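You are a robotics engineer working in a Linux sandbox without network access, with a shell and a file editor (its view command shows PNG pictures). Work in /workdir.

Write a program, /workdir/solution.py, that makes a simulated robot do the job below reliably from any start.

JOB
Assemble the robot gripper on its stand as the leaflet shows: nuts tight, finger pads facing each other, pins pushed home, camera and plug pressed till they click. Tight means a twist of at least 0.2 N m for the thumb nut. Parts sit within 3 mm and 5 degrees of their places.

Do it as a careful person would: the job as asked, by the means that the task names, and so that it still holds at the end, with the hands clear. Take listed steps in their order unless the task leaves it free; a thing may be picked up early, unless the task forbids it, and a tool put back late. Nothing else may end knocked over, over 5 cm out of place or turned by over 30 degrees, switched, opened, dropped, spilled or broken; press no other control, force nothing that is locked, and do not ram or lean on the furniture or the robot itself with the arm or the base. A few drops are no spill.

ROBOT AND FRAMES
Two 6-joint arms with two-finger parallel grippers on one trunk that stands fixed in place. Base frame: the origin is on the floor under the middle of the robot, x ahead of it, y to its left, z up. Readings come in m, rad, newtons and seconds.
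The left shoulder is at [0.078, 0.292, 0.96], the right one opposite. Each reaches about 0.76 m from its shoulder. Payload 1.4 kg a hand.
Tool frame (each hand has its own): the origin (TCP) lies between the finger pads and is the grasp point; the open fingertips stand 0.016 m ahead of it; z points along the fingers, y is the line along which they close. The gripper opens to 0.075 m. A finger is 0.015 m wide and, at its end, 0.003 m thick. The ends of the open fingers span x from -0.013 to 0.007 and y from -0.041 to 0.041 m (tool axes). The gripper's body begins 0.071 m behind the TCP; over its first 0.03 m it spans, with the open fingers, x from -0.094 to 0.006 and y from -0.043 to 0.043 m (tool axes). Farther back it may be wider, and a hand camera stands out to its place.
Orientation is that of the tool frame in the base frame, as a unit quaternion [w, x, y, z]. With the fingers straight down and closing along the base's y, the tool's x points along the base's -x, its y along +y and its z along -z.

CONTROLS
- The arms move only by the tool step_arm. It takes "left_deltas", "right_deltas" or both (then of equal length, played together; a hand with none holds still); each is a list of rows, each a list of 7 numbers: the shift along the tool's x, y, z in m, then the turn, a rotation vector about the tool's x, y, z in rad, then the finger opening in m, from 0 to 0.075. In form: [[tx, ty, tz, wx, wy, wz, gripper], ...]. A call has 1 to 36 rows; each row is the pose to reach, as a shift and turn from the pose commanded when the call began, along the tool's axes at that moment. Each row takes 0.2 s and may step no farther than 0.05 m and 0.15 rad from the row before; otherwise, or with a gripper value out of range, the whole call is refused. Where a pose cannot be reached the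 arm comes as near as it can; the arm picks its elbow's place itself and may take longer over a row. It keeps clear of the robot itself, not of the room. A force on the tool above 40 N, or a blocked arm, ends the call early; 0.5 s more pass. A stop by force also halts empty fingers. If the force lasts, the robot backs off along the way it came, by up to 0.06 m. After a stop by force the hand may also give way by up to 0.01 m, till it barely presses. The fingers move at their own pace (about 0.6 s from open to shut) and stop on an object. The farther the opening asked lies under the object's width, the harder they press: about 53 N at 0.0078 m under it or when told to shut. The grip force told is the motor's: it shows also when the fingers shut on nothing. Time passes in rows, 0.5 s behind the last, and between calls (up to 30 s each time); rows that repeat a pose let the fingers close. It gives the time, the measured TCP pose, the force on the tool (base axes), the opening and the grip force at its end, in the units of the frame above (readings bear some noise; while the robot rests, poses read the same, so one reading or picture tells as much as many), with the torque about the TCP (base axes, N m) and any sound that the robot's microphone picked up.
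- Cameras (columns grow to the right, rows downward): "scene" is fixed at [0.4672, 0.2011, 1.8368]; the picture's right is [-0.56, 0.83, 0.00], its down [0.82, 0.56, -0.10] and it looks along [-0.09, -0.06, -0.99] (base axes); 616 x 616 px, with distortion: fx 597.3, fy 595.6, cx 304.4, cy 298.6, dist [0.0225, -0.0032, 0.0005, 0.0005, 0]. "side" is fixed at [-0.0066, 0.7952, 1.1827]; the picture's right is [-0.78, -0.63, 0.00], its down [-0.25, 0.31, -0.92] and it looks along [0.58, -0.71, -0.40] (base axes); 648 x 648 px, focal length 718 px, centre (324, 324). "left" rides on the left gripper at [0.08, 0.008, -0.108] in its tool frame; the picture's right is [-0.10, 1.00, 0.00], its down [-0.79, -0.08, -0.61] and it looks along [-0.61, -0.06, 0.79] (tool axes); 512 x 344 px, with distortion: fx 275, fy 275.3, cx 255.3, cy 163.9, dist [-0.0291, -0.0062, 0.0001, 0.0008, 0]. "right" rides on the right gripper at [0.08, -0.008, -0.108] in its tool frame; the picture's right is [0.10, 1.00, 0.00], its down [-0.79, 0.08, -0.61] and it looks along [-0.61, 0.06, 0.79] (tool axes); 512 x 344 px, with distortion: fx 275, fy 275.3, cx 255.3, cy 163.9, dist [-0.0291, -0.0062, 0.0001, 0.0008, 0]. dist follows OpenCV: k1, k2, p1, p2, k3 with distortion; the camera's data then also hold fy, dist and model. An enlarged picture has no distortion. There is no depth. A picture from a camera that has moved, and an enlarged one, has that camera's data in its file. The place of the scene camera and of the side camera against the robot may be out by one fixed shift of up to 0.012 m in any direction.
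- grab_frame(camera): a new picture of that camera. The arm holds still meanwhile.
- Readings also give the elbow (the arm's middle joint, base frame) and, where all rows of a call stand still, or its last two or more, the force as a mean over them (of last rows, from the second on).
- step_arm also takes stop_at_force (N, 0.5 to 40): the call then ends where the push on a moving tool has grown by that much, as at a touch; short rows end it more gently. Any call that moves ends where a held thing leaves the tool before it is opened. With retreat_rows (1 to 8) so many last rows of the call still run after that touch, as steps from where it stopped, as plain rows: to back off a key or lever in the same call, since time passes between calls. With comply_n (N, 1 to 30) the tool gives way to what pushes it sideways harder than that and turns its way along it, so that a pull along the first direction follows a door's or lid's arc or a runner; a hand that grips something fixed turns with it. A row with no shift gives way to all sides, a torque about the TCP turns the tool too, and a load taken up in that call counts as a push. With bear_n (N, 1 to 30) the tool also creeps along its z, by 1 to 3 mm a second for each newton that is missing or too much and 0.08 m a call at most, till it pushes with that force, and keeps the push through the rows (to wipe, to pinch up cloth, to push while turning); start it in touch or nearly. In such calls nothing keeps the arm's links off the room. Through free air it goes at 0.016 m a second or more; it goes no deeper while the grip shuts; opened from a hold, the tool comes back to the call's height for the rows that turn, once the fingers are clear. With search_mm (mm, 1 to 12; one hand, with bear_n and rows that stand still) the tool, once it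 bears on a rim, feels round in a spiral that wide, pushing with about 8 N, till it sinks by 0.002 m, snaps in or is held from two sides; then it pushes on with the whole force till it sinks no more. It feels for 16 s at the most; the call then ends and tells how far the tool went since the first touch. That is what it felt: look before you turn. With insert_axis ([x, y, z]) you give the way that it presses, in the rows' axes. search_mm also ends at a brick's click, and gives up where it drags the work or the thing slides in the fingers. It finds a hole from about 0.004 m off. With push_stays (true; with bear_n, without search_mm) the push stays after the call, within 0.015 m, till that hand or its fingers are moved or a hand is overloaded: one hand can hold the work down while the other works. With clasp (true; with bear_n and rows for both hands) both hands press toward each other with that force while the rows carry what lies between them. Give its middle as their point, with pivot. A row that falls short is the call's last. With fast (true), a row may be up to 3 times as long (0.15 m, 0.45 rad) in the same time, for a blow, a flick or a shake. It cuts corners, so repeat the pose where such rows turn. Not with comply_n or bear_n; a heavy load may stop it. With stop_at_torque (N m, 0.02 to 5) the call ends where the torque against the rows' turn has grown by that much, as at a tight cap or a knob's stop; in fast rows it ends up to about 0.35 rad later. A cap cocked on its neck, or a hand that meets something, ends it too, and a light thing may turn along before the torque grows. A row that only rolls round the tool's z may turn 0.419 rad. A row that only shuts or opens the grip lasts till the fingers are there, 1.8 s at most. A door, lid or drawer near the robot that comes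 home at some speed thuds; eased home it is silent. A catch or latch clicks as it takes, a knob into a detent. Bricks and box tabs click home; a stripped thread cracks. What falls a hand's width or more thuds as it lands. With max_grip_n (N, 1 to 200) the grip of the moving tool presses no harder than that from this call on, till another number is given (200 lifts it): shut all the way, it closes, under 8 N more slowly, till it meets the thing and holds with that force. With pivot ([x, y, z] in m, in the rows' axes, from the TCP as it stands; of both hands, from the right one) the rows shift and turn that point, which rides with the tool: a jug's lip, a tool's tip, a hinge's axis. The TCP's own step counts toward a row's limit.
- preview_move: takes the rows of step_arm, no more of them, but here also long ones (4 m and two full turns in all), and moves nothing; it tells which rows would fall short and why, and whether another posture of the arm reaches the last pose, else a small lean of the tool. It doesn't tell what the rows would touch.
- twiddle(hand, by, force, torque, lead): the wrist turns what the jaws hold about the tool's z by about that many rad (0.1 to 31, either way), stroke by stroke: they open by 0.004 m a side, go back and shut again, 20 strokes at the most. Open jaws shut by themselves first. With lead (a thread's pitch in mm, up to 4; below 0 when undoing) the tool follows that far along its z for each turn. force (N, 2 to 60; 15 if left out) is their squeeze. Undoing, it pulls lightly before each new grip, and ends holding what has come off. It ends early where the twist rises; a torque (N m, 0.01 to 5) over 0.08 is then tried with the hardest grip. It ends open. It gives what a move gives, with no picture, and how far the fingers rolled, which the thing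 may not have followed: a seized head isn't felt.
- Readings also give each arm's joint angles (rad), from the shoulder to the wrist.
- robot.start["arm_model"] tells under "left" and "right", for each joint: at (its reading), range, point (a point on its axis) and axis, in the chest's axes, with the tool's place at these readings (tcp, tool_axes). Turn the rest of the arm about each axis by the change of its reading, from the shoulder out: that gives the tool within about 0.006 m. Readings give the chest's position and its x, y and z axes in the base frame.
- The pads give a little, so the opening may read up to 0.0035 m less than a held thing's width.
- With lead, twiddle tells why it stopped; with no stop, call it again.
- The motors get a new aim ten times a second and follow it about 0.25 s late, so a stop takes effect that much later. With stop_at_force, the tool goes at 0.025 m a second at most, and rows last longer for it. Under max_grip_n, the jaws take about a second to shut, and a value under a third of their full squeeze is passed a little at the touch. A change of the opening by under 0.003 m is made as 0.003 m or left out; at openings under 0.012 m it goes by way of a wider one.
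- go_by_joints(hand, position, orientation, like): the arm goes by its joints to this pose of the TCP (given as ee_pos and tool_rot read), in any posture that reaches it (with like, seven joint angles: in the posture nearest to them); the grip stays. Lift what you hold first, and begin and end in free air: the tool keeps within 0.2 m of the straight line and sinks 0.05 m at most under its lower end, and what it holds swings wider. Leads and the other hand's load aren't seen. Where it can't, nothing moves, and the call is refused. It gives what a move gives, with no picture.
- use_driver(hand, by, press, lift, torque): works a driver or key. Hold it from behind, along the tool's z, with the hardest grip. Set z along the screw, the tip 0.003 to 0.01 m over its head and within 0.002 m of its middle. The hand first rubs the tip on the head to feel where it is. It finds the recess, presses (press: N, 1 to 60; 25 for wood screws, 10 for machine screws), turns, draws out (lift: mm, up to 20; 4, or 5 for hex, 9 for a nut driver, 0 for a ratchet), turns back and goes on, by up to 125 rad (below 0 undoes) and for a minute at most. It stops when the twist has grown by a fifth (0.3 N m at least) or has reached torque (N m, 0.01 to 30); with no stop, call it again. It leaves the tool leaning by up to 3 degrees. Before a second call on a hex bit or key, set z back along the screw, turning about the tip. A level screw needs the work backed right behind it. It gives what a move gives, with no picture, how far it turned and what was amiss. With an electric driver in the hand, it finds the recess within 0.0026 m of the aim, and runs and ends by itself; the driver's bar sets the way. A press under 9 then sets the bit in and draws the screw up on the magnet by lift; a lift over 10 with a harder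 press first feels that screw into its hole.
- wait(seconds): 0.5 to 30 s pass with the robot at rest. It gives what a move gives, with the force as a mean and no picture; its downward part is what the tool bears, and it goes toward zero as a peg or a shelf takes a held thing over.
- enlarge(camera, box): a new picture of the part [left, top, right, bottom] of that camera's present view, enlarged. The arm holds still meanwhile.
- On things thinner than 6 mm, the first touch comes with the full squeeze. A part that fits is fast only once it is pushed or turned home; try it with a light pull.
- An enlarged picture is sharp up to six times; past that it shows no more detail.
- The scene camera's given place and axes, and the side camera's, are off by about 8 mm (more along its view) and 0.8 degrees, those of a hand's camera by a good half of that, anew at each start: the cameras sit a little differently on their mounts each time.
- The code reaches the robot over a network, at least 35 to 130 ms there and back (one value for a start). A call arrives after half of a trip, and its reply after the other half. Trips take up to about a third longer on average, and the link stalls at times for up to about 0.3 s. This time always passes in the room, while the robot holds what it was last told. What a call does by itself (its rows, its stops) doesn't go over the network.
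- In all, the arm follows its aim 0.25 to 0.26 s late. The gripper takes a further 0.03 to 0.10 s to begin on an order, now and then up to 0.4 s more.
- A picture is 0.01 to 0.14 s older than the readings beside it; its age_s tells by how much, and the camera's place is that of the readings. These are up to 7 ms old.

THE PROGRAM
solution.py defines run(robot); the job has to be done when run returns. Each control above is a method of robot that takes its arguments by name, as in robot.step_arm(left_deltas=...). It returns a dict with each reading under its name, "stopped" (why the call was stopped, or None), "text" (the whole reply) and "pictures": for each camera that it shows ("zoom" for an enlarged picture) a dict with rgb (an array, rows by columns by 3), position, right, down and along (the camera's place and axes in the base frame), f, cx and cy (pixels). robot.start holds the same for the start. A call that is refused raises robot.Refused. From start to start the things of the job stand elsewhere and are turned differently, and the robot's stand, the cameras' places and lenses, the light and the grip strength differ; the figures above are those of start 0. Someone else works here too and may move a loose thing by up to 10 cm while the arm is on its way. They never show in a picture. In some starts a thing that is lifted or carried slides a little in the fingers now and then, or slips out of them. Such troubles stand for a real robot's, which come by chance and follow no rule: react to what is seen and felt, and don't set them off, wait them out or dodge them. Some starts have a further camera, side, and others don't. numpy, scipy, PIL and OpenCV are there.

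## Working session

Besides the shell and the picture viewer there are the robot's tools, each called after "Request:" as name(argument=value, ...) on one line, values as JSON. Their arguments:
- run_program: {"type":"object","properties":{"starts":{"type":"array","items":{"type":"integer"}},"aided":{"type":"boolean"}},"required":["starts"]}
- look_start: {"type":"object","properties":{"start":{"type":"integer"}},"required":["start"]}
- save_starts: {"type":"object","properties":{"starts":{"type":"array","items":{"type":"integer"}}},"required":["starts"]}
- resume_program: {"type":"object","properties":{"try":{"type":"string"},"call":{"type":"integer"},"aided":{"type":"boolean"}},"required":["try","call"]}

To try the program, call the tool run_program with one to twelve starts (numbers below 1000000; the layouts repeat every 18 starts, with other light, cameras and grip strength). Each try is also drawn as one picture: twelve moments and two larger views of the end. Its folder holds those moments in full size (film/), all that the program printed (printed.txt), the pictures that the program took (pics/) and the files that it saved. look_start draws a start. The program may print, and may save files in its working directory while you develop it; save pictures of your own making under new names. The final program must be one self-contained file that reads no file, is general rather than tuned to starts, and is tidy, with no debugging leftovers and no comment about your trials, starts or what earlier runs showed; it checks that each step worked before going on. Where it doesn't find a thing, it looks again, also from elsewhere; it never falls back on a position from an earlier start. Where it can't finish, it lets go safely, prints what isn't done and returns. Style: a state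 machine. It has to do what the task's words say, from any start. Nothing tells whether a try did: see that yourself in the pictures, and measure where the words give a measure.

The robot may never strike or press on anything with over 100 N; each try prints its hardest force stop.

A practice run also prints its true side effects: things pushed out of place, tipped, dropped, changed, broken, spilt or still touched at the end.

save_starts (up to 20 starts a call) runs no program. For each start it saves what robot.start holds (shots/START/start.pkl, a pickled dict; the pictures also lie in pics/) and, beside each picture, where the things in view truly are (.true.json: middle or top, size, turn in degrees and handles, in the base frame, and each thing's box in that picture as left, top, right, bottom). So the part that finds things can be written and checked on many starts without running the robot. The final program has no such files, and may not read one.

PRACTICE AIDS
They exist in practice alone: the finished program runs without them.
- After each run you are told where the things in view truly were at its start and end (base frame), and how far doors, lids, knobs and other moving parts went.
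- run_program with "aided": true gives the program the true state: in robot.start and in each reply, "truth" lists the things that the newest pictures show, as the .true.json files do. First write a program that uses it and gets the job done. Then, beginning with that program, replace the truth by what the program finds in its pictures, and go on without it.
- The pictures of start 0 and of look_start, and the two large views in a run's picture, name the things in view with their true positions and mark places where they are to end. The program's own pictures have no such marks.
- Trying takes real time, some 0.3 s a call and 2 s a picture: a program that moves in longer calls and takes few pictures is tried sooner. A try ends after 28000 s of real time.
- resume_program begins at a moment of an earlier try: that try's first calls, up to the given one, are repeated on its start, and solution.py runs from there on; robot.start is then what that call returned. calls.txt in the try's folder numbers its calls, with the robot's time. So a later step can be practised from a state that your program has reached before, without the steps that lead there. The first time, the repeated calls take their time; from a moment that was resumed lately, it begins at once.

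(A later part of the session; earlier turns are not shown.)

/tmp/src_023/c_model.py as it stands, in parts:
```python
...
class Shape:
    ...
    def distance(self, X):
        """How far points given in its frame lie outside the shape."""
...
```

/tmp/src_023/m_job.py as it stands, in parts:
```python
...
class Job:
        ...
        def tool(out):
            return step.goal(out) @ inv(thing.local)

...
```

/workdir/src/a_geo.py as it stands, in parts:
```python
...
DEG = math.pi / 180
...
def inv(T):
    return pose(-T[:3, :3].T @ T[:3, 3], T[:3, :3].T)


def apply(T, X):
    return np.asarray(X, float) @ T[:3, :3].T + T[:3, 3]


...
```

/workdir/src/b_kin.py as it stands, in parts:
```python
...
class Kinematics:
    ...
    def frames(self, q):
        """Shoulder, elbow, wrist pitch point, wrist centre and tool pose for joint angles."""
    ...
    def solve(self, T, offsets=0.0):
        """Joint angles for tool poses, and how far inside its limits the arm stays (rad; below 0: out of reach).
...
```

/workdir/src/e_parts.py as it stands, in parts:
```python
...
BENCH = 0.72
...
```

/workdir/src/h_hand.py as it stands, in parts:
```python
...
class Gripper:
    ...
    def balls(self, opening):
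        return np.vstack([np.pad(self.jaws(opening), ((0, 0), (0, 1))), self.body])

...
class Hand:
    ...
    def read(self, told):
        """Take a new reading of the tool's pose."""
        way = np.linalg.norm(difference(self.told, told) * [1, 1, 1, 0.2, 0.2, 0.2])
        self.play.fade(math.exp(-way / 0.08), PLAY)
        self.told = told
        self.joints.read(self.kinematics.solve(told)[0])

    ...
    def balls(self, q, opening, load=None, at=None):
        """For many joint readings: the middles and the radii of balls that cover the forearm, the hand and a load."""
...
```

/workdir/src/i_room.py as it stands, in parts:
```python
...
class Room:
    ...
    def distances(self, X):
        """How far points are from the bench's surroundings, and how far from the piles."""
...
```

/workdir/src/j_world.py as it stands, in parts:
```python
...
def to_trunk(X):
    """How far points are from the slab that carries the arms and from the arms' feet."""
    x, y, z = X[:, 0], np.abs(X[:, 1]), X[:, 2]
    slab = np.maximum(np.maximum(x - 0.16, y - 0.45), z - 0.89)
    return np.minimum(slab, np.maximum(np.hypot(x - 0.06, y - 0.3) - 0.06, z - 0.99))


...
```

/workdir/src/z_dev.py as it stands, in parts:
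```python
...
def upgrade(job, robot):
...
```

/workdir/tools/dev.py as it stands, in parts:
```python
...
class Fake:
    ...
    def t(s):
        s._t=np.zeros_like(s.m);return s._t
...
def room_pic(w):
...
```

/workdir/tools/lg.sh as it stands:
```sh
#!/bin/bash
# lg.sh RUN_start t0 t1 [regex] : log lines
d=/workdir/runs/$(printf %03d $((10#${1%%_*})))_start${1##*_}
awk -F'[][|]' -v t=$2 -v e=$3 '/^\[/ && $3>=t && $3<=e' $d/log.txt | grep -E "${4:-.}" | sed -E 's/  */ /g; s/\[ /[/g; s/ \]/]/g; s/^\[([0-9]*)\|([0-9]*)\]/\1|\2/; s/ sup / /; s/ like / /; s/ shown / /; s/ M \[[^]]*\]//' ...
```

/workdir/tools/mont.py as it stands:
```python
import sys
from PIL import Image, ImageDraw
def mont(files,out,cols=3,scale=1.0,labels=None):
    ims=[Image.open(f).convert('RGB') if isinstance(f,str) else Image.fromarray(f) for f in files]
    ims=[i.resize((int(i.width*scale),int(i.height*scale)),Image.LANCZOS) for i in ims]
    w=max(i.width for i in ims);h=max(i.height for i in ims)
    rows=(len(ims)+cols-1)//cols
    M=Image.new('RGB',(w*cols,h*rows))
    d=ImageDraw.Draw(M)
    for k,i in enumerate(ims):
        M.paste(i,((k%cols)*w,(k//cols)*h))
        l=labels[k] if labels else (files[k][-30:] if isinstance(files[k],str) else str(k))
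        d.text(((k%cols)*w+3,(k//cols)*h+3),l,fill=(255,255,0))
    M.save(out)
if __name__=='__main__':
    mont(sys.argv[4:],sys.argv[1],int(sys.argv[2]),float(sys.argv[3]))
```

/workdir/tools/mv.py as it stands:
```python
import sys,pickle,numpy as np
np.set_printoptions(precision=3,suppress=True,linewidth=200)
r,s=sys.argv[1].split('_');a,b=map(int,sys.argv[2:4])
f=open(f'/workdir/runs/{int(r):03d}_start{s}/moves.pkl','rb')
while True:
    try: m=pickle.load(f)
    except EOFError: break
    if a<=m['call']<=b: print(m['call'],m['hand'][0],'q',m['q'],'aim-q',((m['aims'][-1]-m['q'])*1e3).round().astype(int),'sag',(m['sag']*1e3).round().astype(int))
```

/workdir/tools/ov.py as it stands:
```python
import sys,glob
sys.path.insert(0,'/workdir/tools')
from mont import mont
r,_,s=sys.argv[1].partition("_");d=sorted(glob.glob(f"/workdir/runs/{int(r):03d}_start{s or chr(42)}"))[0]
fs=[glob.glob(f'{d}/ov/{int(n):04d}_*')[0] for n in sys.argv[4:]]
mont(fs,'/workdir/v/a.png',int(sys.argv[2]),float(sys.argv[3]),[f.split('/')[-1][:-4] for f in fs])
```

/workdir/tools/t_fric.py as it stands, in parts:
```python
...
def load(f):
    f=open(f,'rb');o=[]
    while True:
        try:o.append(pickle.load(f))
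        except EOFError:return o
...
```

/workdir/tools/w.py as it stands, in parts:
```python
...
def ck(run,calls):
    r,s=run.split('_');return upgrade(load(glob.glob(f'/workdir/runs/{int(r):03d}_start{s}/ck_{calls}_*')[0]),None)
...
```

```bash
cd /workdir; export OMP_NUM_THREADS=1; cat > /tmp/a.py <<'EOF'
exec(open('/workdir/tools/w.py').read())
import os;print(sorted(int(f.split('_')[1]) for f in os.listdir('/workdir/runs/038_start48') if f.startswith('ck_')))
job=ck('38_48',600);w=job.world;h=w.hands[1]
for q in ([0.46,1.023,0.919,0.793,0.912,-1.275],[0.462,1.069,0.864,0.869,0.916,-1.281]):
    q=np.array(q);X,r=h.balls(q[None],0.035);X=X[0]
    print([ (t.kind.name,round((d:=t.shape.distance(apply(inv(t.T),X))-r).min()*1e3,1),int(d.argmin()),len(X)) for t in w.things if (t.shape.distance(apply(inv(t.T),X))-r).min()<0.04],'top',(X[:,2]-r).min()-BENCH,[(d-r).min() for d in w.room.distances(X)],(to_trunk(X)-r).min())
    print([apply(h.base.T,p) for p in h.kinematics.frames(q)[:4]])
print(h.joints.errors/DEG)
EOF
python3 /tmp/a.py; ls runs/038_start48/film | head -20; grep -n "^\[64[67]|" runs/038_start48/log.txt | cut -c1-260
```

```text
[192, 240, 282, 323, 366, 418, 540, 594, 1098, 1234, 1287, 1300, 1314, 1349, 1399, 1530, 1605, 1638, 1712, 1729, 1819, 1820]
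00_0s.png
01_40s.png
02_98s.png
03_178s.png
04_280s.png
05_415s.png
06_642s.png
07_790s.png
08_972s.png
09_1200s.png
10_1537s.png
11_1890s.png
692:[646|924]    mv r 11 [ -5.   -9.   11.7 -43.4  -3.3 -54.2  35. ]  F [1.3, 1.2, -0.4] M [-0.04, -0.03, -0.05] o 34.7 0.1  
693:[647|926]    mv r 1 [10.1 10.2  5.9 -2.3  1.3  2.  35. ]  F [-8.9, -2.6, 0.9] M [0.05, 0.04, 0.04] o 34.7 0.6  
694:[647|926] at back [-0.4 -0.1 -0.5 -0.4 -0.2 26.1]Traceback (most recent call last):
  File "/tmp/a.py", line 3, in <module>
    job=ck('38_48',600);w=job.world;h=w.hands[1]
  File "<string>", line 6, in ck
IndexError: list index out of range
```

```bash
cd /workdir; export OMP_NUM_THREADS=1; sed -i "s/ck('38_48',600)/ck('38_48',594)/" /tmp/a.py; python3 /tmp/a.py;  grep -n "^\[6[5-7][0-9]|" runs/038_start48/log.txt | grep " mv " | sed -E 's/  */ /g' | sed -E 's/\[ ?-?[0-9. -]*\] (\{.*\} )?F/F/' | cut -c1-110
```

```text
[192, 240, 282, 323, 366, 418, 540, 594, 1098, 1234, 1287, 1300, 1314, 1349, 1399, 1530, 1605, 1638, 1712, 1729, 1819, 1820]
[('stand', np.float64(15.6), 4, 626), ('camera bracket', np.float64(34.6), 5, 626), ('gripper body', np.float64(15.0), 256, 626)] top 0.09848039701169875 [np.float64(0.0946770828247567), np.float64(0.10920593366442752)] 0.14768713376834713
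[array([ 0.107, -0.304,  0.956]), array([ 0.309, -0.205,  1.094]), array([ 0.533, -0.094,  1.063]), array([ 0.559, -0.08 ,  0.995])]
[('stand', np.float64(14.5), 4, 626), ('camera bracket', np.float64(24.4), 5, 626), ('gripper body', np.float64(16.0), 261, 626), ('spacer plate', np.float64(34.2), 261, 626)] top 0.0882261287854893 [np.float64(0.09690362712049586), np.float64(0.1084047777426908)] 0.1441712973180284
[array([ 0.107, -0.304,  0.956]), array([ 0.314, -0.202,  1.084]), array([ 0.538, -0.09 ,  1.055]), array([ 0.561, -0.078,  0.985])]
[ 0.007 -0.077  0.817  6.657 -0.471  3.005  0.116 -0.083 -0.064 -0.041 -0.276 -0.053  2.427 -0.64   1.191  3.656  0.107]
698:[650|932] mv r 1 F [3.9, -0.5, 1.1] M [0.05, -0.03, -0.02] o 35.0 0.1 
700:[651|935] mv r 11 F [-0.9, -2.3, 2.1] M [0.1, -0.04, 0.04] o 25.2 52.9 
702:[652|938] mv r 11 F [3.0, 0.0, -1.7] M [-0.03, -0.04, -0.01] o 35.3 0.9 
703:[653|938] mv r 1 F [-0.3, -1.1, -1.0] M [0.06, -0.02, -0.02] o 35.3 1.6 
705:[654|942] mv r 11 F [0.0, -2.2, 0.2] M [-0.02, -0.02, 0.09] o 25.2 52.6 
707:[655|945] mv r 11 F [1.5, -1.3, -0.4] M [-0.06, -0.03, -0.1] o 35.3 1.1 
708:[656|945] mv r 1 F [5.3, -0.1, 0.1] M [-0.03, 0.02, 0.0] o 35.3 0.6 
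710:[657|950] mv r 11 F [0.6, -3.7, 3.2] M [-0.02, 0.17, 0.1] o 24.8 53.1 
712:[658|953] mv r 11 F [-4.7, -3.2, -1.1] M [0.02, -0.03, -0.07] o 35.0 1.2 
713:[659|954] mv r 1 F [-7.9, -4.3, -1.0] M [0.06, -0.05, -0.01] o 35.0 1.6 
714:[660|955] mv r 1 F [7.1, 1.0, -1.7] M [0.04, 0.01, -0.01] o 35.0 0.6 
715:[661|955] mv r 1 F [5.3, 1.3, 0.4] M [-0.02, -0.03, 0.03] o 35.0 0.8 
717:[662|959] mv r 11 F [9.8, 4.7, -2.6] M [-0.29, 0.28, 0.08] o 24.8 53.2 
719:[663|963] mv r 11 F [-5.9, -3.2, 0.2] M [0.01, -0.02, -0.09] o 35.0 1.4 
720:[664|963] mv r 1 F [-2.4, -2.8, 0.2] M [-0.01, -0.09, -0.04] o 35.0 1.1 
722:[665|968] mv r 11 F [3.6, -1.6, 0.4] M [0.04, -0.1, 0.07] o 24.8 53.1 
724:[666|971] mv r 11 F [-4.6, -5.0, 0.7] M [-0.03, -0.07, -0.19] o 35.0 1.2 
725:[667|972] mv r 1 F [4.4, -1.7, -1.4] M [-0.1, 0.02, -0.02] o 35.0 1.9 
726:[668|973] mv r 1 F [6.0, 0.3, -1.8] M [-0.04, 0.06, -0.04] o 35.0 2.0 
727:[669|974] mv r 1 F [7.1, 1.1, -1.1] M [-0.03, -0.01, -0.01] o 35.0 1.8 
729:[670|977] mv r 11 F [2.5, -3.2, 1.4] M [0.01, 0.09, 0.07] o 24.8 52.7 
731:[671|980] mv r 11 F [-6.2, -7.1, 1.0] M [0.08, -0.06, -0.16] o 35.0 1.6 
732:[672|981] mv r 1 F [-2.2, -2.9, -1.1] M [-0.04, 0.03, -0.07] o 35.0 2.4 
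733:[673|982] mv r 1 F [8.0, 2.8, -1.8] M [-0.06, 0.05, 0.0] o 35.0 1.6 
734:[674|983] mv r 1 F [5.5, 1.2, -2.1] M [-0.06, 0.04, 0.0] o 35.0 1.7 
735:[675|983] mv r 1 F [5.2, 2.2, -1.7] M [0.0, 0.01, 0.0] o 35.0 1.8 
739:[676|986] mv r 3 F [-2.22, -2.74, -0.43] M [0.04, 0.07, 0.0] o 74.9 0.1 
740:[677|993] mv r 5 F [-1.4, -0.5, -0.2] M [0.04, -0.16, -0.02] o 74.9 0.0 
```

View /workdir/runs/038_start48/film/06_642s.png

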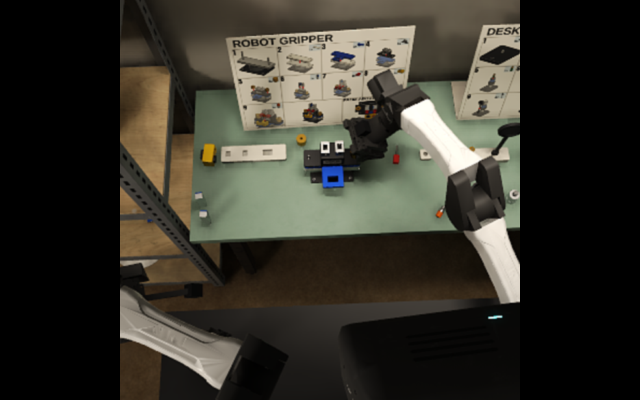

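```bash
cd /workdir; cat > /tmp/b.py <<'EOF'
import pickle,numpy as np,glob,sys
np.set_printoptions(precision=1,suppress=True,linewidth=200)
def moves(d):
    f=open(d+'/moves.pkl','rb')
    while True:
        try: yield pickle.load(f)
        except EOFError: return
K=np.array([80,80,80,10,10,10.])
s,a,b=sys.argv[1:4]
for m in moves(f'/workdir/runs/038_start{s}'):
    if int(a)<=m['call']<=int(b):
        w=np.linalg.solve(m['J'].T,K*(m['aims'][-1]-m['q']))
        print(m['call'],len(m['aims']),'pred',-w[:3],'meas',m['W'][:3],'diff',m['W'][:3]+w[:3])
EOF
python3 /tmp/b.py 48 630 690
```

```text
635 1 pred [ 2.   4.1 -1. ] meas [ 0.5 -0.6  1.2] diff [-1.5 -4.6  2.2]
636 1 pred [-1.5 -3.9  4.4] meas [-0.1 -1.   2. ] diff [ 1.5  2.9 -2.5]
637 1 pred [-0.8 -3.5  3.5] meas [-0.1 -2.2  1.6] diff [ 0.8  1.4 -2. ]
640 2 pred [ 6.9 11.3 -5.4] meas [0.7 0.6 0.3] diff [ -6.1 -10.7   5.7]
641 1 pred [ 4.   7.2 -3.6] meas [0.2 0.3 0.4] diff [-3.8 -6.9  3.9]
642 4 pred [ 0.7  1.5 -1.6] meas [-1.1 -3.3  3. ] diff [-1.8 -4.8  4.6]
643 1 pred [-2.  -1.4 -0.5] meas [-3.1 -4.2  1.4] diff [-1.1 -2.8  1.9]
644 2 pred [-1.9 -4.1  3. ] meas [-1.9 -4.7  2. ] diff [ 0.  -0.6 -1. ]
645 6 pred [-2.8 -0.5  1.7] meas [-3.2  0.2  1.4] diff [-0.5  0.8 -0.4]
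646 11 pred [ 2.  56.  -7.8] meas [-0.2 -1.4  1.1] diff [ -2.2 -57.4   8.9]
647 1 pred [ 0.5 23.  -2.5] meas [-1.1  9.  -2.1] diff [ -1.7 -14.    0.4]
648 11 pred [-8.3 -0.5  5.7] meas [-1.9 -1.3 -3.6] diff [ 6.5 -0.8 -9.4]
649 11 pred [ 1.8 40.6 -5.9] meas [ 1.9  8.7 -0.1] diff [  0.1 -31.9   5.7]
650 1 pred [ 3.  29.8 -4.8] meas [ 0.7 -3.8 -1.3] diff [ -2.3 -33.6   3.6]
651 11 pred [-0.4 -1.9 -1.3] meas [-0.  -1.5 -2.9] diff [ 0.4  0.5 -1.6]
652 11 pred [ 2.3 31.2 -4.1] meas [ 1.9 -2.6  1.2] diff [ -0.4 -33.7   5.4]
653 1 pred [2.  3.7 0.2] meas [1.4 0.7 0. ] diff [-0.6 -3.  -0.1]
654 11 pred [ 3.1 -1.9 -1.7] meas [ 0.8 -1.8 -1. ] diff [-2.3  0.1  0.7]
655 11 pred [ 3.7 42.7 -6.7] meas [ 1.6 -1.1 -0.6] diff [ -2.1 -43.8   6.1]
656 1 pred [ 3.4 28.3 -4.3] meas [ 1.4 -5.1 -0.3] diff [ -1.9 -33.4   4. ]
657 11 pred [-2.6 -2.3  3. ] meas [-1.1 -3.5 -3.3] diff [ 1.5 -1.1 -6.3]
658 11 pred [ 3.7 50.  -7.8] meas [ 1.6  5.4 -1.3] diff [ -2.  -44.6   6.5]
659 1 pred [ 2.1 10.8 -2.1] meas [ 1.6  8.7 -1.8] diff [-0.5 -2.1  0.3]
660 1 pred [ 1.5 -8.4  1.5] meas [ 2.3 -6.8  1.6] diff [0.9 1.6 0.2]
661 1 pred [2.  0.  1.3] meas [ 0.3 -5.5  0.4] diff [-1.8 -5.5 -0.9]
662 11 pred [-0.6 -2.   4.4] meas [-5.4 -1.5  9.7] diff [-4.8  0.5  5.3]
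663 11 pred [ 2.1 24.8 -4.4] meas [ 0.5  6.3 -2.3] diff [ -1.7 -18.5   2.1]
664 1 pred [ 2.9 23.9 -4.1] meas [ 1.2  2.9 -1.9] diff [ -1.7 -21.    2.1]
665 11 pred [ 0.7 -2.3 -0.4] meas [-1.6 -3.4  1.3] diff [-2.3 -1.   1.7]
666 11 pred [ 2.5 21.2 -5.3] meas [ 1.9  5.3 -3.8] diff [ -0.6 -15.9   1.5]
667 1 pred [ 3.1  6.4 -2.8] meas [ 3.3 -3.7 -0.2] diff [  0.2 -10.    2.6]
668 1 pred [ 3.9  5.1 -0.6] meas [ 2.6 -5.6  1.3] diff [ -1.3 -10.7   1.9]
669 1 pred [ 3.7  7.9 -0.2] meas [ 1.9 -6.9  1.3] diff [ -1.8 -14.8   1.5]
670 11 pred [-8.3 -3.2 10.3] meas [-1.1 -4.1 -0.7] diff [  7.2  -0.9 -11. ]
671 11 pred [ 4.8 34.5 -7.1] meas [ 2.8  7.2 -5.5] diff [ -2.  -27.3   1.6]
672 1 pred [ 1.2  0.7 -1.2] meas [ 2.1  3.  -1. ] diff [0.9 2.3 0.2]
673 1 pred [1.2 0.7 1.2] meas [ 1.5 -8.   2.9] diff [ 0.3 -8.7  1.7]
674 1 pred [ 1.  -5.   2.5] meas [ 2.1 -5.2  2.1] diff [ 1.2 -0.2 -0.4]
675 1 pred [1.2 3.7 2.6] meas [ 1.1 -5.2  2.5] diff [-0.1 -8.9 -0.1]
676 3 pred [ 3.6 21.7 -2.5] meas [ 1.6  2.9 -1.3] diff [ -1.9 -18.8   1.2]
677 5 pred [1.3 0.5 2.3] meas [0.1 1.5 0. ] diff [-1.2  1.  -2.3]
681 19 pred [-3.8  3.3  0.8] meas [ 2.6 -2.9  1. ] diff [ 6.3 -6.2  0.2]
686 11 pred [-1.  -0.2 -0.9] meas [-1.  -0.8 -0.6] diff [ 0.  -0.6  0.3]
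```

```bash
cd /workdir; sed -n 584,589p runs/038_start50/calls.txt; sed -n 646,651p runs/038_start49/calls.txt;  sed -n 648,660p runs/038_start48/calls.txt; python3 /tmp/b.py 50 584 600;  python3 /tmp/b.py 48 1048 1066
```

```text
584 587.8 s step_arm
585 591.0 s step_arm
586 591.9 s step_arm
587 596.3 s step_arm
588 599.5 s step_arm
589 602.9 s step_arm
646 631.0 s step_arm
647 634.2 s step_arm
648 635.0 s step_arm
649 638.6 s step_arm
650 641.7 s step_arm
651 645.1 s step_arm
648 521.5 s step_arm
649 524.6 s step_arm
650 525.4 s step_arm
651 528.8 s step_arm
652 531.8 s step_arm
653 532.7 s step_arm
654 536.0 s step_arm
655 539.0 s step_arm
656 539.9 s step_arm
657 543.2 s step_arm
658 546.0 s step_arm
659 546.9 s step_arm
660 547.7 s step_arm
584 6 pred [ 5.1 -1.8 -4.1] meas [-0.   0.5 -1. ] diff [-5.2  2.3  3. ]
585 13 pred [0.2 6.9 0.7] meas [ 0.3 -3.9  0.2] diff [  0.1 -10.8  -0.5]
586 1 pred [ 1.  -0.  -0.4] meas [-1.  -8.5  0.3] diff [-1.9 -8.5  0.7]
587 13 pred [ 8.2 -2.1 -1.4] meas [-3.  -0.1  7.1] diff [-11.3   2.    8.5]
588 13 pred [ 2.  26.4  4.1] meas [0.4 8.2 1. ] diff [ -1.5 -18.2  -3. ]
589 13 pred [ 8.3 -3.  -5.3] meas [-1.9 -0.6  0.4] diff [-10.2   2.4   5.7]
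590 13 pred [-0.8 -8.4 -1.4] meas [-0.1 -1.1 -0.1] diff [0.6 7.3 1.3]
591 13 pred [ 5.5 -1.8 -2.8] meas [-5.5 -0.8  4.7] diff [-11.    1.    7.5]
592 13 pred [ 0.8 11.2  1.5] meas [-0.1 10.2 -0. ] diff [-0.9 -1.  -1.5]
593 13 pred [ 6.4 -2.2 -3.8] meas [-3.6 -0.1  1.2] diff [-10.1   2.1   5. ]
594 13 pred [ 1.7 18.4  2.9] meas [-0.1  8.9  0.3] diff [-1.8 -9.5 -2.6]
595 13 pred [ 3.3 -2.1 -0.3] meas [ 3.7 -1.  -4. ] diff [ 0.4  1.1 -3.7]
596 13 pred [-0.2  1.2  0.8] meas [-0.4 -8.6 -0.1] diff [-0.2 -9.8 -0.9]
597 13 pred [ 5.8 -1.6 -2.1] meas [-3.2  0.8  4.4] diff [-9.1  2.4  6.5]
598 13 pred [0.3 4.2 0.3] meas [-0.3 -0.5  0.4] diff [-0.6 -4.7  0.1]
599 13 pred [ 6.  -2.4 -4.9] meas [ 2.1 -0.5 -0.9] diff [-3.9  2.   4. ]
600 13 pred [ 1.1 10.9  1.3] meas [-1.2  8.2  0.9] diff [-2.3 -2.7 -0.4]
1048 3 pred [-0.5 -1.3 -0.8] meas [ 0.8  1.2 -1.8] diff [ 1.2  2.5 -1. ]
1049 6 pred [-1.8 -0.4 -1.1] meas [-4.1 -0.1 -2.7] diff [-2.3  0.3 -1.6]
1050 12 pred [-1.2  4.  -1.2] meas [ 0.7  7.9 -0.3] diff [1.9 3.8 0.8]
1051 1 pred [-0.6 -1.3  0. ] meas [-0.5 -2.6  1.1] diff [ 0.  -1.2  1.1]
1052 1 pred [1.4 7.4 0.7] meas [  0.7 -10.3   2.7] diff [ -0.7 -17.7   2.1]
1054 12 pred [ -65.3 -358.2   72.9] meas [ 0.3  1.8 -0.1] diff [ 65.5 360.  -73. ]
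1055 2 pred [-2.6 -9.8  4.6] meas [ 0.8 -3.1  2.7] diff [ 3.4  6.7 -1.8]
1056 2 pred [-2.  -6.9  3.7] meas [-2.4 -8.   4.2] diff [-0.3 -1.1  0.5]
1057 2 pred [-2.6 -7.9  4.5] meas [-1.4 -2.2  1.9] diff [ 1.2  5.7 -2.7]
1058 2 pred [-0.8 -3.5  2.9] meas [-0.5 -2.2  2.5] diff [ 0.3  1.2 -0.4]
1059 2 pred [-1.1 -3.3  3. ] meas [-0.4 -2.1  2.8] diff [ 0.7  1.3 -0.2]
1060 8 pred [-3.2  0.   3.9] meas [ 0.9 -1.  -0.9] diff [ 4.1 -1.  -4.9]
1061 12 pred [ 2.9 49.2 -7.1] meas [ 0.8  6.5 -1.8] diff [ -2.  -42.8   5.4]
1062 1 pred [ 4.5 43.5 -6. ] meas [ 1.7  0.8 -1.6] diff [ -2.8 -42.7   4.5]
1063 1 pred [ 1.8  3.5 -1.9] meas [ 1.4  1.5 -0.2] diff [-0.4 -2.   1.7]
1065 12 pred [ -59.3 -711.1   62.5] meas [-0.2  2.5 -2.3] diff [ 59.1 713.5 -64.8]
1066 2 pred [ -0.9 -13.5   0.8] meas [-0.3 -4.8 -0.6] diff [ 0.6  8.7 -1.4]
```

```bash
cd /workdir; cat > /tmp/c.py <<'EOF'
import pickle,numpy as np,glob,sys
np.set_printoptions(precision=0,suppress=True,linewidth=200)
def moves(d):
    f=open(d+'/moves.pkl','rb')
    while True:
        try: yield pickle.load(f)
        except EOFError: return
for d in sorted(glob.glob('/workdir/runs/03[68]_*')):
    L=list(moves(d));S=np.array([m['sag'] for m in L])*1e3
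    print(d[-11:],'p50',np.percentile(np.abs(S),50,0),'p95',np.percentile(np.abs(S),95,0),'max',np.abs(S).max(0))
EOF
python3 /tmp/c.py; W=150 tools/lg.sh 38_44 1362 1402 'PLAN|MISHAP|STATE|mv|fit|route|servo|exam' | tail -32
```

```text
036_start38 p50 [2. 4. 9. 7. 5. 6.] p95 [11. 20. 36. 34. 19. 29.] max [42. 36. 60. 45. 39. 60.]
036_start40 p50 [2. 5. 9. 7. 4. 4.] p95 [ 9. 20. 39. 37. 16. 32.] max [33. 45. 60. 48. 39. 58.]
036_start42 p50 [4. 3. 8. 6. 2. 2.] p95 [ 9. 18. 27. 27. 20.  6.] max [13. 33. 41. 44. 28. 13.]
036_start43 p50 [1. 4. 7. 5. 4. 2.] p95 [ 5. 14. 25. 15. 10.  7.] max [19. 27. 40. 44. 47. 20.]
036_start45 p50 [ 2. 45.  6. 60.  9. 11.] p95 [ 6. 55. 15. 60. 12. 15.] max [ 6. 58. 21. 60. 12. 15.]
036_start52 p50 [2. 5. 5. 7. 3. 3.] p95 [ 7. 27. 29. 32.  9. 21.] max [36. 38. 60. 60. 21. 57.]
038_start44 p50 [1. 3. 4. 4. 2. 2.] p95 [ 3. 13. 14. 12.  7.  7.] max [ 9. 38. 60. 60. 17. 21.]
038_start46 p50 [ 2.  5. 11.  4.  2.  2.] p95 [ 6. 12. 35. 14.  7.  7.] max [18. 16. 60. 20. 15. 18.]
038_start47 p50 [2. 4. 3. 6. 3. 4.] p95 [ 6. 13. 13. 15.  9. 11.] max [10. 33. 25. 36. 44. 21.]
038_start48 p50 [2. 6. 5. 8. 4. 2.] p95 [27. 20. 18. 60. 53. 12.] max [46. 30. 37. 60. 60. 47.]
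038_start49 p50 [2. 3. 4. 3. 2. 2.] p95 [ 4. 12. 11. 12.  9.  7.] max [ 9. 27. 19. 21. 12. 21.]
038_start50 p50 [2. 4. 3. 3. 3. 2.] p95 [ 5. 12. 19. 12.  7.  8.] max [17. 30. 40. 22. 11. 21.]
038_start51 p50 [3. 4. 5. 5. 2. 3.] p95 [14. 30. 32. 60. 10. 14.] max [39. 60. 60. 60. 24. 36.]
038_start53 p50 [1. 3. 4. 3. 3. 1.] p95 [8. 8. 9. 9. 8. 8.] max [15. 19. 13. 13. 15. 17.]
038_start63 p50 [2. 3. 5. 4. 3. 2.] p95 [25. 13. 17. 25. 45. 10.] max [58. 60. 25. 60. 60. 17.]
038_start70 p50 [2. 3. 4. 4. 2. 2.] p95 [ 7. 14. 15. 12.  9.  6.] max [19. 24. 34. 39. 19. 16.]
761|1375 fit#331 scene finger13 0.04 0.39 213 sur 0 z5.9 d [0.2 -0.1 0.2 -0. -0. 0.] sd 1.6 1.1
763|1378 fit#332 scene finger13 0.64 0.62 282 sur 0 z5.9 d [-0.2 0.1 -0. 0.1 0.3 -0.] sd 21.2 5.1
763|1378 fit#333 scene plug14 0.79 0.79 104 sur 0 z5.9 d [-0. 0. 0. -0. 0. 0.] sd 1.4 5.0
763|1378 PLAN padded finger left 4.7 True take [0.002 0.003 -1.] leave [-0. -0.001 -1.] [0.461 0.094 0.831]
763|1378 STATE take
763|1378 route 2 0.1
764|1379 mv l 1 [3.2 7.6 13.3 -2. 0.2 1.7 40.] F [-9.6, 4.2, -1.5] o 39.8 0.0 
766|1380 fit#334 left jaws 0.70 0.00 258 sur 0 z2.0 d [0. 0. -0. 0. -0. 0.] sd 0.1 0.1
767|1380 fit#335 left stand0 0.24 0.87 344 sur 0 z1.5 d [-0.5 -0.3 -0.2 -0.1 0. 0.1] sd 1.0 0.2
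767|1381 fit#336 left plate3 0.34 0.74 255 sur 3 z1.5 d [-0.5 0.8 -0. 0. -0. -0.] sd 1.0 0.4
768|1381 examine padded finger 0.06 sur 0 0.68 [0.7 10.1 -0.2 0. -0.4 -1.8]
769|1382 fit#337 left finger13 0.68 0.90 230 sur 0 z1.7 d [-0.1 -0.2 0.2 -0.1 0.1 -0.1] sd 21.2 5.1
770|1383 mv l 2 [-3.2 2.4 31.8 -2.8 -0.5 1.4 40.] F [-17.3, 6.3, -3.4] o 39.5 0.0 
771|1384 fit#338 left finger13 0.05 0.19 218 sur 1 z3.5 d [-0.2 -1.5 -1.4 -0.4 0.1 -0.1] sd 1.1 0.8
771|1384 servo [-1.8 11.4 -15.8 -3. -0.5 -0.1]
772|1386 mv l 1 [-2.7 11.7 12.1 -3.2 -0.7 -0.1 40.] F [-4.7, 0.8, -0.6] o 39.8 0.1 STOP stopped in row 1 (left hand): the force on the tool passed its
773|1387 MISHAP stopped in row 1 (left hand): the force on the tool passed its limit at 40 N (the readings are from after the stop); the commanded pos
773|1387 STATE recover
774|1388 mv l 1 [-4.1 25.3 31.7 -5.8 -1.3 0.2 40.] F [-7.4, 3.1, 0.8] o 39.8 0.2 STOP stopped in row 1 (left hand): the force on the tool passed its l
775|1388 MISHAP stopped in row 1 (left hand): the force on the tool passed its limit at 40 N (the readings are from after the stop); the commanded pos
775|1388 STATE recover
776|1389 mv l 1 [-1.9 12.6 10.4 -3.1 -0.7 0.1 40.] F [0.9, -0.2, -0.4] o 39.7 0.0 stops so far: 2, the hardest at 40 N
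776|1389 STATE choose
777|1390 fit#339 scene tray4 0.69 0.65 291 sur 0 z5.9 d [0. 0. -0.1 -0. -0. 0.] sd 0.4 0.1
778|1391 fit#340 scene camera5 0.79 0.86 268 sur 0 z5.9 d [0. -0.2 -0. 0. 0. 0.] sd 0.6 0.3
779|1391 fit#341 scene pin6 0.83 0.85 144 sur 0 z5.9 d [-0. 0. 0. -0. 0. 0.] sd 0.5 0.4
779|1391 fit#342 scene pin7 0.67 0.85 144 sur 0 z5.9 d [0. -0. 0. -0. -0. -0.1] sd 0.5 0.4
780|1392 fit#343 scene holder10 0.73 0.59 207 sur 0 z5.9 d [0. -0. -0.1 -0. 0.1 -0.] sd 0.5 0.4
781|1393 fit#344 scene finger13 0.19 0.21 268 sur 7 z5.9 d [0.5 1.5 0.3 0.1 0.1 -0.] sd 1.1 0.8
786|1399 fit#345 scene plug14 0.78 0.82 104 sur 0 z5.9 d [-0. 0. 0. -0. 0. -0.] sd 1.4 5.0
786|1402 PLAN padded finger right 6.2 False take [0.254 0.724 -0.642] leave [-0.383 0.663 -0.643] [0.319 -0.004 0.72]
786|1402 STATE take
```

```bash
cd /workdir; export OMP_NUM_THREADS=1; W=150 tools/lg.sh 38_44 1360 1375 'PLAN|MISHAP|STATE|mv|fit|route|servo|exam' | grep -v scene | tail -12; cat > /tmp/a.py <<'EOF'
exec(open('/workdir/tools/w.py').read())
import os;print(sorted(int(f.split('_')[1]) for f in os.listdir('/workdir/runs/038_start44') if f.startswith('ck_')))
fs=[f for f in glob.glob('/workdir/runs/038_start44/ck_*') if 750<int(f.split('ck_')[1].split('_')[0])<770]
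job=upgrade(load(fs[0]),None);w=job.world;h=w.hands[0]
cv2.imwrite('v/a.png',room_pic(w)[...,::-1])
q=h.q;X,r=h.balls(q[None],0.04);X=X[0];print(h.tool.T)
print([ (t.kind.name,round((d:=t.shape.distance(apply(inv(t.T),X))-r).min()*1e3,1),int(d.argmin()),len(X)) for t in w.things if (t.shape.distance(apply(inv(t.T),X))-r).min()<0.04],'top',(X[:,2]-r).min()-BENCH,[(d-r).min() for d in w.room.distances(X)],(to_trunk(X)-r).min())
EOF
python3 /tmp/a.py; ls runs/038_start44/pics | awk -F_ '$1>=755 && $1<=775' | grep png
```

```text
750|1362 PLAN padded finger left 4.6 True take [0.009 0.001 -1.] leave [-0. -0.001 -1.] [0.461 0.094 0.831]
750|1362 STATE take
750|1362 route 4 1.5
751|1367 mv l 28 [-25.1 65.6 110.8 -17.8 0.3 -170.7 40.] F [-9.0, 3.2, -0.8] o 39.8 0.1 
753|1369 fit#322 left jaws 0.61 0.00 258 sur 0 z2.0 d [-0. 0. -0. 0. -0. 0.] sd 0.1 0.2
754|1369 fit#323 left stand0 0.23 0.93 519 sur 0 z1.6 d [0.2 1.6 0. 0.3 -0.1 0.1] sd 1.0 0.2
754|1369 fit#324 left plate3 0.22 0.00 287 sur 1 z1.6 d [0.5 0.2 -0.1 0. 0.1 0.2] sd 1.0 0.4
755|1370 examine padded finger 0.06 sur 1 0.58 [18.7 -16.1 72.2 -19. 170.4 8.3]
756|1371 fit#325 left finger13 0.63 1.00 220 sur 10 z2.0 d [-10.1 -12.9 -9.3 8.3 4.5 -5.4] sd 22.2 8.7
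756|1371 STATE choose
[202, 212, 255, 302, 348, 392, 522, 707, 747, 756, 776, 794, 835, 872, 916, 980, 991, 1060, 1090, 1155, 1194, 1303, 1304]
[[-0.151 -0.988  0.032  0.538]
 [-0.989  0.15  -0.004  0.085]
 [-0.001 -0.032 -0.999  0.845]
 [ 0.     0.     0.     1.   ]]
[('gripper body', np.float64(33.1), 15, 626), ('padded finger', np.float64(27.2), 616, 626), ('padded finger', np.float64(35.0), 5, 626)] top 0.11289703726151068 [np.float64(0.041999999999999996), np.float64(0.14800000000000002)] 0.13460557793331346
755_zoom.png
756_zoom.png
757_zoom.png
758_zoom.png
759_zoom.png
760_zoom.png
761_zoom.png
762_zoom.png
764_left.png
765_zoom.png
766_zoom.png
767_zoom.png
769_zoom.png
771_zoom.png
773_zoom.png
```

View /workdir/v/a.png

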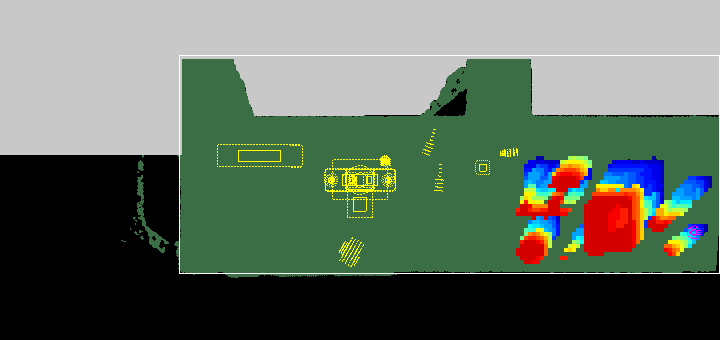

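```bash
cd /workdir; python3 tools/mv.py 38_44 751 776; cat src/b_kin.py; for a in "48 2923 2935" "63 2348 2375" "51 473 560"; do set -- $a; W=130 tools/lg.sh 38_$1 $2 $3 'PLAN|MISHAP|STATE|mv|route|servo|exam' | grep -B7 -A1 "STOP.*force"; done
```

```text
751 l q [0.346 1.114 0.637 1.251 1.584 1.806] aim-q [ -2  23 -31  32   4  -3] sag [ 0  4 -6  5  2  0]
764 l q [0.344 1.157 0.604 1.281 1.577 1.78 ] aim-q [  4  19 -21  20   0  -1] sag [  0  16 -28  35   0  -6]
770 l q [0.344 1.289 0.484 1.214 1.579 1.754] aim-q [ -2  45 -93 171  -2  -4] sag [  1  14 -23  27   2  -2]
773 l q [0.329 1.356 0.535 1.133 1.578 1.8  ] aim-q [  13    2 -145  286    1  -48] sag [  0  38 -60  60   1  -1]
775 l q [0.325 1.363 0.571 1.151 1.572 1.799] aim-q [  7  23 -94  38   5  -2] sag [  0  38 -60  60   1  -1]
776 l q [0.327 1.368 0.541 1.174 1.573 1.801] aim-q [  1  26 -27  34   2  -2] sag [  0  38 -60  60   1  -1]


# ---------------------------------------------------------------- kinematics

class Kinematics:
    """Closed-form kinematics of one arm, with its sizes taken from the robot's arm model."""

    JOINTS = [0, 1, 3, 4, 5, 6]
    INWARD = 1.25

    def __init__(self, model, chest):
        P = np.array(model["point"]) + chest
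        A = np.array(model["axis"])
        at = np.array(model["at"])
        tool = np.array(model["tool_axes"]).T
        self.range = np.array(model["range"])[self.JOINTS]
        self.range[0, 1] = min(self.range[0, 1], self.INWARD)
        self.foot = P[0]
        self.side = float(np.sign(A[0][2]))
        self.shoulder = (np.hypot(*(P[1] - P[0])[:2]), P[1][2])
        self.upper = np.linalg.norm(P[3] - P[1])
        self.fore = np.linalg.norm(P[4] - P[3])
        out = np.array([math.cos(self.side * at[0]), math.sin(self.side * at[0]), 0])
        self.crook = at[1] + at[3] - math.atan2((P[4] - P[3]) @ out, (P[4] - P[3])[2])
        self.range[2, 0] = self.crook + 0.15
        wrist = P[5] + A[5] * ((P[6] - P[5]) @ A[5])
        self.link = np.linalg.norm(wrist - P[4])
        self.reach = tool.T @ (np.array(model["tcp"]) + chest - wrist)

    def frames(self, q):
        """Shoulder, elbow, wrist pitch point, wrist centre and tool pose for joint angles."""
        q0, q1, q2, q3, q4, q5 = np.moveaxis(np.asarray(q, float)[..., None], -2, 0)
        c, s = np.cos(self.side * q0), np.sin(self.side * q0)
        out, across = EX * c + EY * s, EY * c - EX * s

        def way(a):
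            return out * np.sin(a) + EZ * np.cos(a)

        shoulder = np.array([*self.foot[:2], self.shoulder[1]]) + out * self.shoulder[0]
        elbow = shoulder + self.upper * way(q1)
        pitch = elbow + self.fore * way(q1 + q2 - self.crook)
        link, x = way(q1 + q2 + q3), way(q1 + q2 + q3 + math.pi / 2)
        wrist = pitch + self.link * link
        z = link * np.sin(q4) + self.side * across * np.cos(q4)
        y = across * np.sin(q4) - self.side * link * np.cos(q4)
        c, s = np.cos(self.side * q5), np.sin(self.side * q5)
        T = np.zeros(z.shape[:-1] + (4, 4))
        T[..., :3, :3] = np.stack([c * x + s * y, c * y - s * x, z], -1)
        T[..., :3, 3], T[..., 3, 3] = wrist + T[..., :3, :3] @ self.reach, 1
        return shoulder, elbow, pitch, wrist, T

    def jacobian(self, q):
        """How the tool moves in its own frame with each joint."""
        T, *others = self.frames(q + 1e-5 * np.eye(7, 6, -1))[-1]
        return np.array([difference(T, other) for other in others]).T * 1e5

    def solve(self, T, offsets=0.0):
        """Joint angles for tool poses, and how far inside its limits the arm stays (rad; below 0: out of reach).

        A nearly straight elbow or wrist counts as a limit too, since the arm then neither moves nor feels well.
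        """
        R = T[..., :3, :3]
        wrist = T[..., :3, 3] - R @ self.reach - [*self.foot[:2], self.shoulder[1]]
        az = np.arctan2(wrist[..., 1], wrist[..., 0])
        c, s = np.cos(az), np.sin(az)
        total = np.arctan2(R[..., 0, 2] * c + R[..., 1, 2] * s, R[..., 2, 2]) % (2 * math.pi)
        q4 = np.arccos(np.clip(self.side * (R[..., 1, 2] * c - R[..., 0, 2] * s), -1, 1))
        r = np.hypot(wrist[..., 0], wrist[..., 1]) - self.shoulder[0] - self.link * np.sin(total)
        h = wrist[..., 2] - self.link * np.cos(total)
        k = (r * r + h * h - self.upper ** 2 - self.fore ** 2) / (2 * self.upper * self.fore)
        bend = np.arccos(np.clip(k, -1, 1))
        q1 = np.arctan2(r, h) - np.arctan2(self.fore * np.sin(bend), self.upper + self.fore * np.cos(bend))
        q2 = bend + self.crook
        x = np.stack([c * np.cos(total), s * np.cos(total), -np.sin(total)], -1)
        q5 = self.side * np.arctan2(-(x * R[..., 1]).sum(-1), (x * R[..., 0]).sum(-1))
        q = np.stack([self.side * az, q1, q2, total - q1 - q2, q4, q5], -1) - offsets
        room = np.minimum(q - self.range[:, 0], self.range[:, 1] - q).min(-1)
        elbow = np.where(k < 1, np.minimum(bend, q[..., 2] - self.crook), 1 - k)
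        return q, np.minimum(room, (np.minimum(elbow, math.pi / 2 - np.abs(q[..., 4] - math.pi / 2)) - 0.25) / 2)
1282|2363 mv r 1 [1.3 -2.7 1.6 0.5 0.1 -0.1 54.5] F [4.9, -14.2, 21.2] o 54.3 0.3 
1283|2364 mv r 1 [1. -2.2 1.7 0.5 0.1 -0.2 54.5] F [5.7, -18.2, 23.4] o 54.3 0.7 
1284|2364 servo [-1.2 1.2 4.5 -0.5 -0.4 -1.2]
1285|2365 mv r 1 [0.9 -2. 1.5 0.4 0.1 -0.1 54.5] F [5.3, -17.8, 25.7] o 54.3 0.5 
1286|2365 mv r 1 [1. -1.7 1.5 0.4 0.1 0.4 54.5] F [5.5, -17.4, 23.2] o 54.3 0.6 
1287|2366 mv r 1 [1. -2.1 1.4 0.4 0. 0. 54.5] F [6.2, -18.7, 26.2] o 54.3 0.8 
1288|2366 mv r 1 [0.8 -1.3 1. 0.3 0. -0.1 54.5] F [6.9, -20.6, 26.6] o 54.3 0.2 
1289|2367 mv r 3 [2.9 -4.8 -2.9 1.4 0.7 1.2 0.] F [0.1, 0.6, -1.9] o 47.4 0.0 STOP stopped in row 2 (right hand): the force on the
1290|2368 MISHAP stopped in row 2 (right hand): the force on the tool passed its limit at 40 N (the readings are from after the st
372|522 STATE put_back
372|522 STATE set_down
372|524 route 3 1.0
373|536 mv l 25 [166.1 -139.1 -24.8 -74. 3.1 -130.4 0.] F [1.9, -4.7, 6.2] o 29.8 58.9 
374|538 examine gripper body 0.14 sur 19 0.12 [7.2 0.3 0.3 -1.3 -11.6 -0.5]
375|539 servo [5.3 13.8 32.1 -3.1 -1.4 -0.9]
376|541 mv l 2 [4.9 19.1 36.5 -4. -1.4 -0.8 0.] F [-4.7, -4.8, 22.9] o 29.8 59.6 
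377|542 mv l 2 [2.4 8.8 16.1 -1.7 -0.7 -0.2 0.] F [2.2, -0.8, 2.2] o 30.1 58.9 STOP stopped in row 2 (left hand): the force on the
378|544 MISHAP stopped in row 2 (left hand): the force on the tool passed its limit at 40 N (the readings are from after the stop)
```

```bash
cd /workdir; W=150 tools/lg.sh 38_44 1402 1480 'PLAN|MISHAP|STATE|finger|exam|cand' | head -30; python3 tools/ov.py 38_44 3 0.8 325 331 332 337 338 344
```

```text
786|1402 PLAN padded finger right 6.2 False take [0.254 0.724 -0.642] leave [-0.383 0.663 -0.643] [0.319 -0.004 0.72]
786|1402 STATE take
794|1415 examine padded finger 0.03 sur 0 0.14 [-2.4 16.4 68.8 -7.2 179.8 0.3]
794|1415 fit#349 right finger13 0.05 0.27 252 sur 0 z2.5 d [-0. 0.2 -0.2 -0.1 -0. 0.] sd 1.2 0.9
794|1415 STATE choose
797|1418 STATE find
803|1429 cand scene finger 0.41 [0.618 0.227] | finger 0.39 [0.603 0.181]
803|1429 fit#353 scene finger14 0.45 0.87 296 sur 0 z5.9 d [-0. -0.8 -0.2 -1. 0.1 -0.] sd 22.2 8.7
803|1429 fit#354 scene finger15 0.40 1.00 184 sur 0 z5.9 d [-0.3 -0.1 -0.2 -0. 0.3 -0.1] sd 22.2 8.7
808|1438 examine padded finger 0.39 sur 1 0.35 [-17.8 34.6 62.2 77.9 -52.1 85.6]
808|1438 fit#355 left finger14 0.41 0.90 296 sur 1 z3.3 d [-1.9 -0.6 -3.6 0.1 0.1 0.1] sd 4.4 1.2
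811|1442 examine padded finger 0.19 sur 1 0.19 [3.9 2. 67. 171.5 35.2 -3.5]
811|1442 fit#356 left finger15 0.22 0.77 305 sur 1 z4.5 d [-2.1 -0. -0.8 -0. -1.6 -0.3] sd 5.7 3.8
814|1446 examine padded finger 0.14 sur 3 0.39 [6.3 2.7 1.8 -7.3 2. 21.7]
815|1447 fit#357 left finger14 0.45 0.87 296 sur 1 z2.0 d [8.8 1.6 -1.5 -0.1 -0.1 1.3] sd 22.2 8.7
824|1455 fit#366 left finger12 0.73 0.57 127 sur 0 z3.3 d [-0. -0. -0. -0. 0. 0.2] sd 0.7 0.6
825|1456 fit#368 left finger14 0.19 0.93 211 sur 8 z4.3 d [-8.5 -1. -5.8 -0.6 2.6 2.2] sd 4.4 2.2
826|1456 fit#369 left finger15 0.22 1.00 199 sur 3 z4.5 d [-3.5 0.4 -0.6 0.3 0.6 -0.3] sd 3.5 3.8
830|1465 cand left finger 0.64 [0.553 0.031] | finger 0.34 [0.596 -0.055]
830|1465 fit#370 left finger14 0.65 0.89 310 sur 0 z2.8 d [-0. -0.2 0.3 -0.1 0.3 -0.3] sd 21.4 5.1
835|1472 examine padded finger 0.62 sur 1 0.60 [-0.2 0.5 -1.7 -0.4 0. 0.4]
835|1472 fit#373 left finger14 0.71 0.79 351 sur 1 z3.5 d [-0.4 -0. 0. 0.2 0.3 -0.3] sd 0.9 1.0
835|1472 STATE choose
838|1476 PLAN padded finger right 8.5 False take [0.608 0.204 -0.767] leave [0.321 0.557 -0.766] [0.304 -0.095 0.729]
838|1476 STATE take
```

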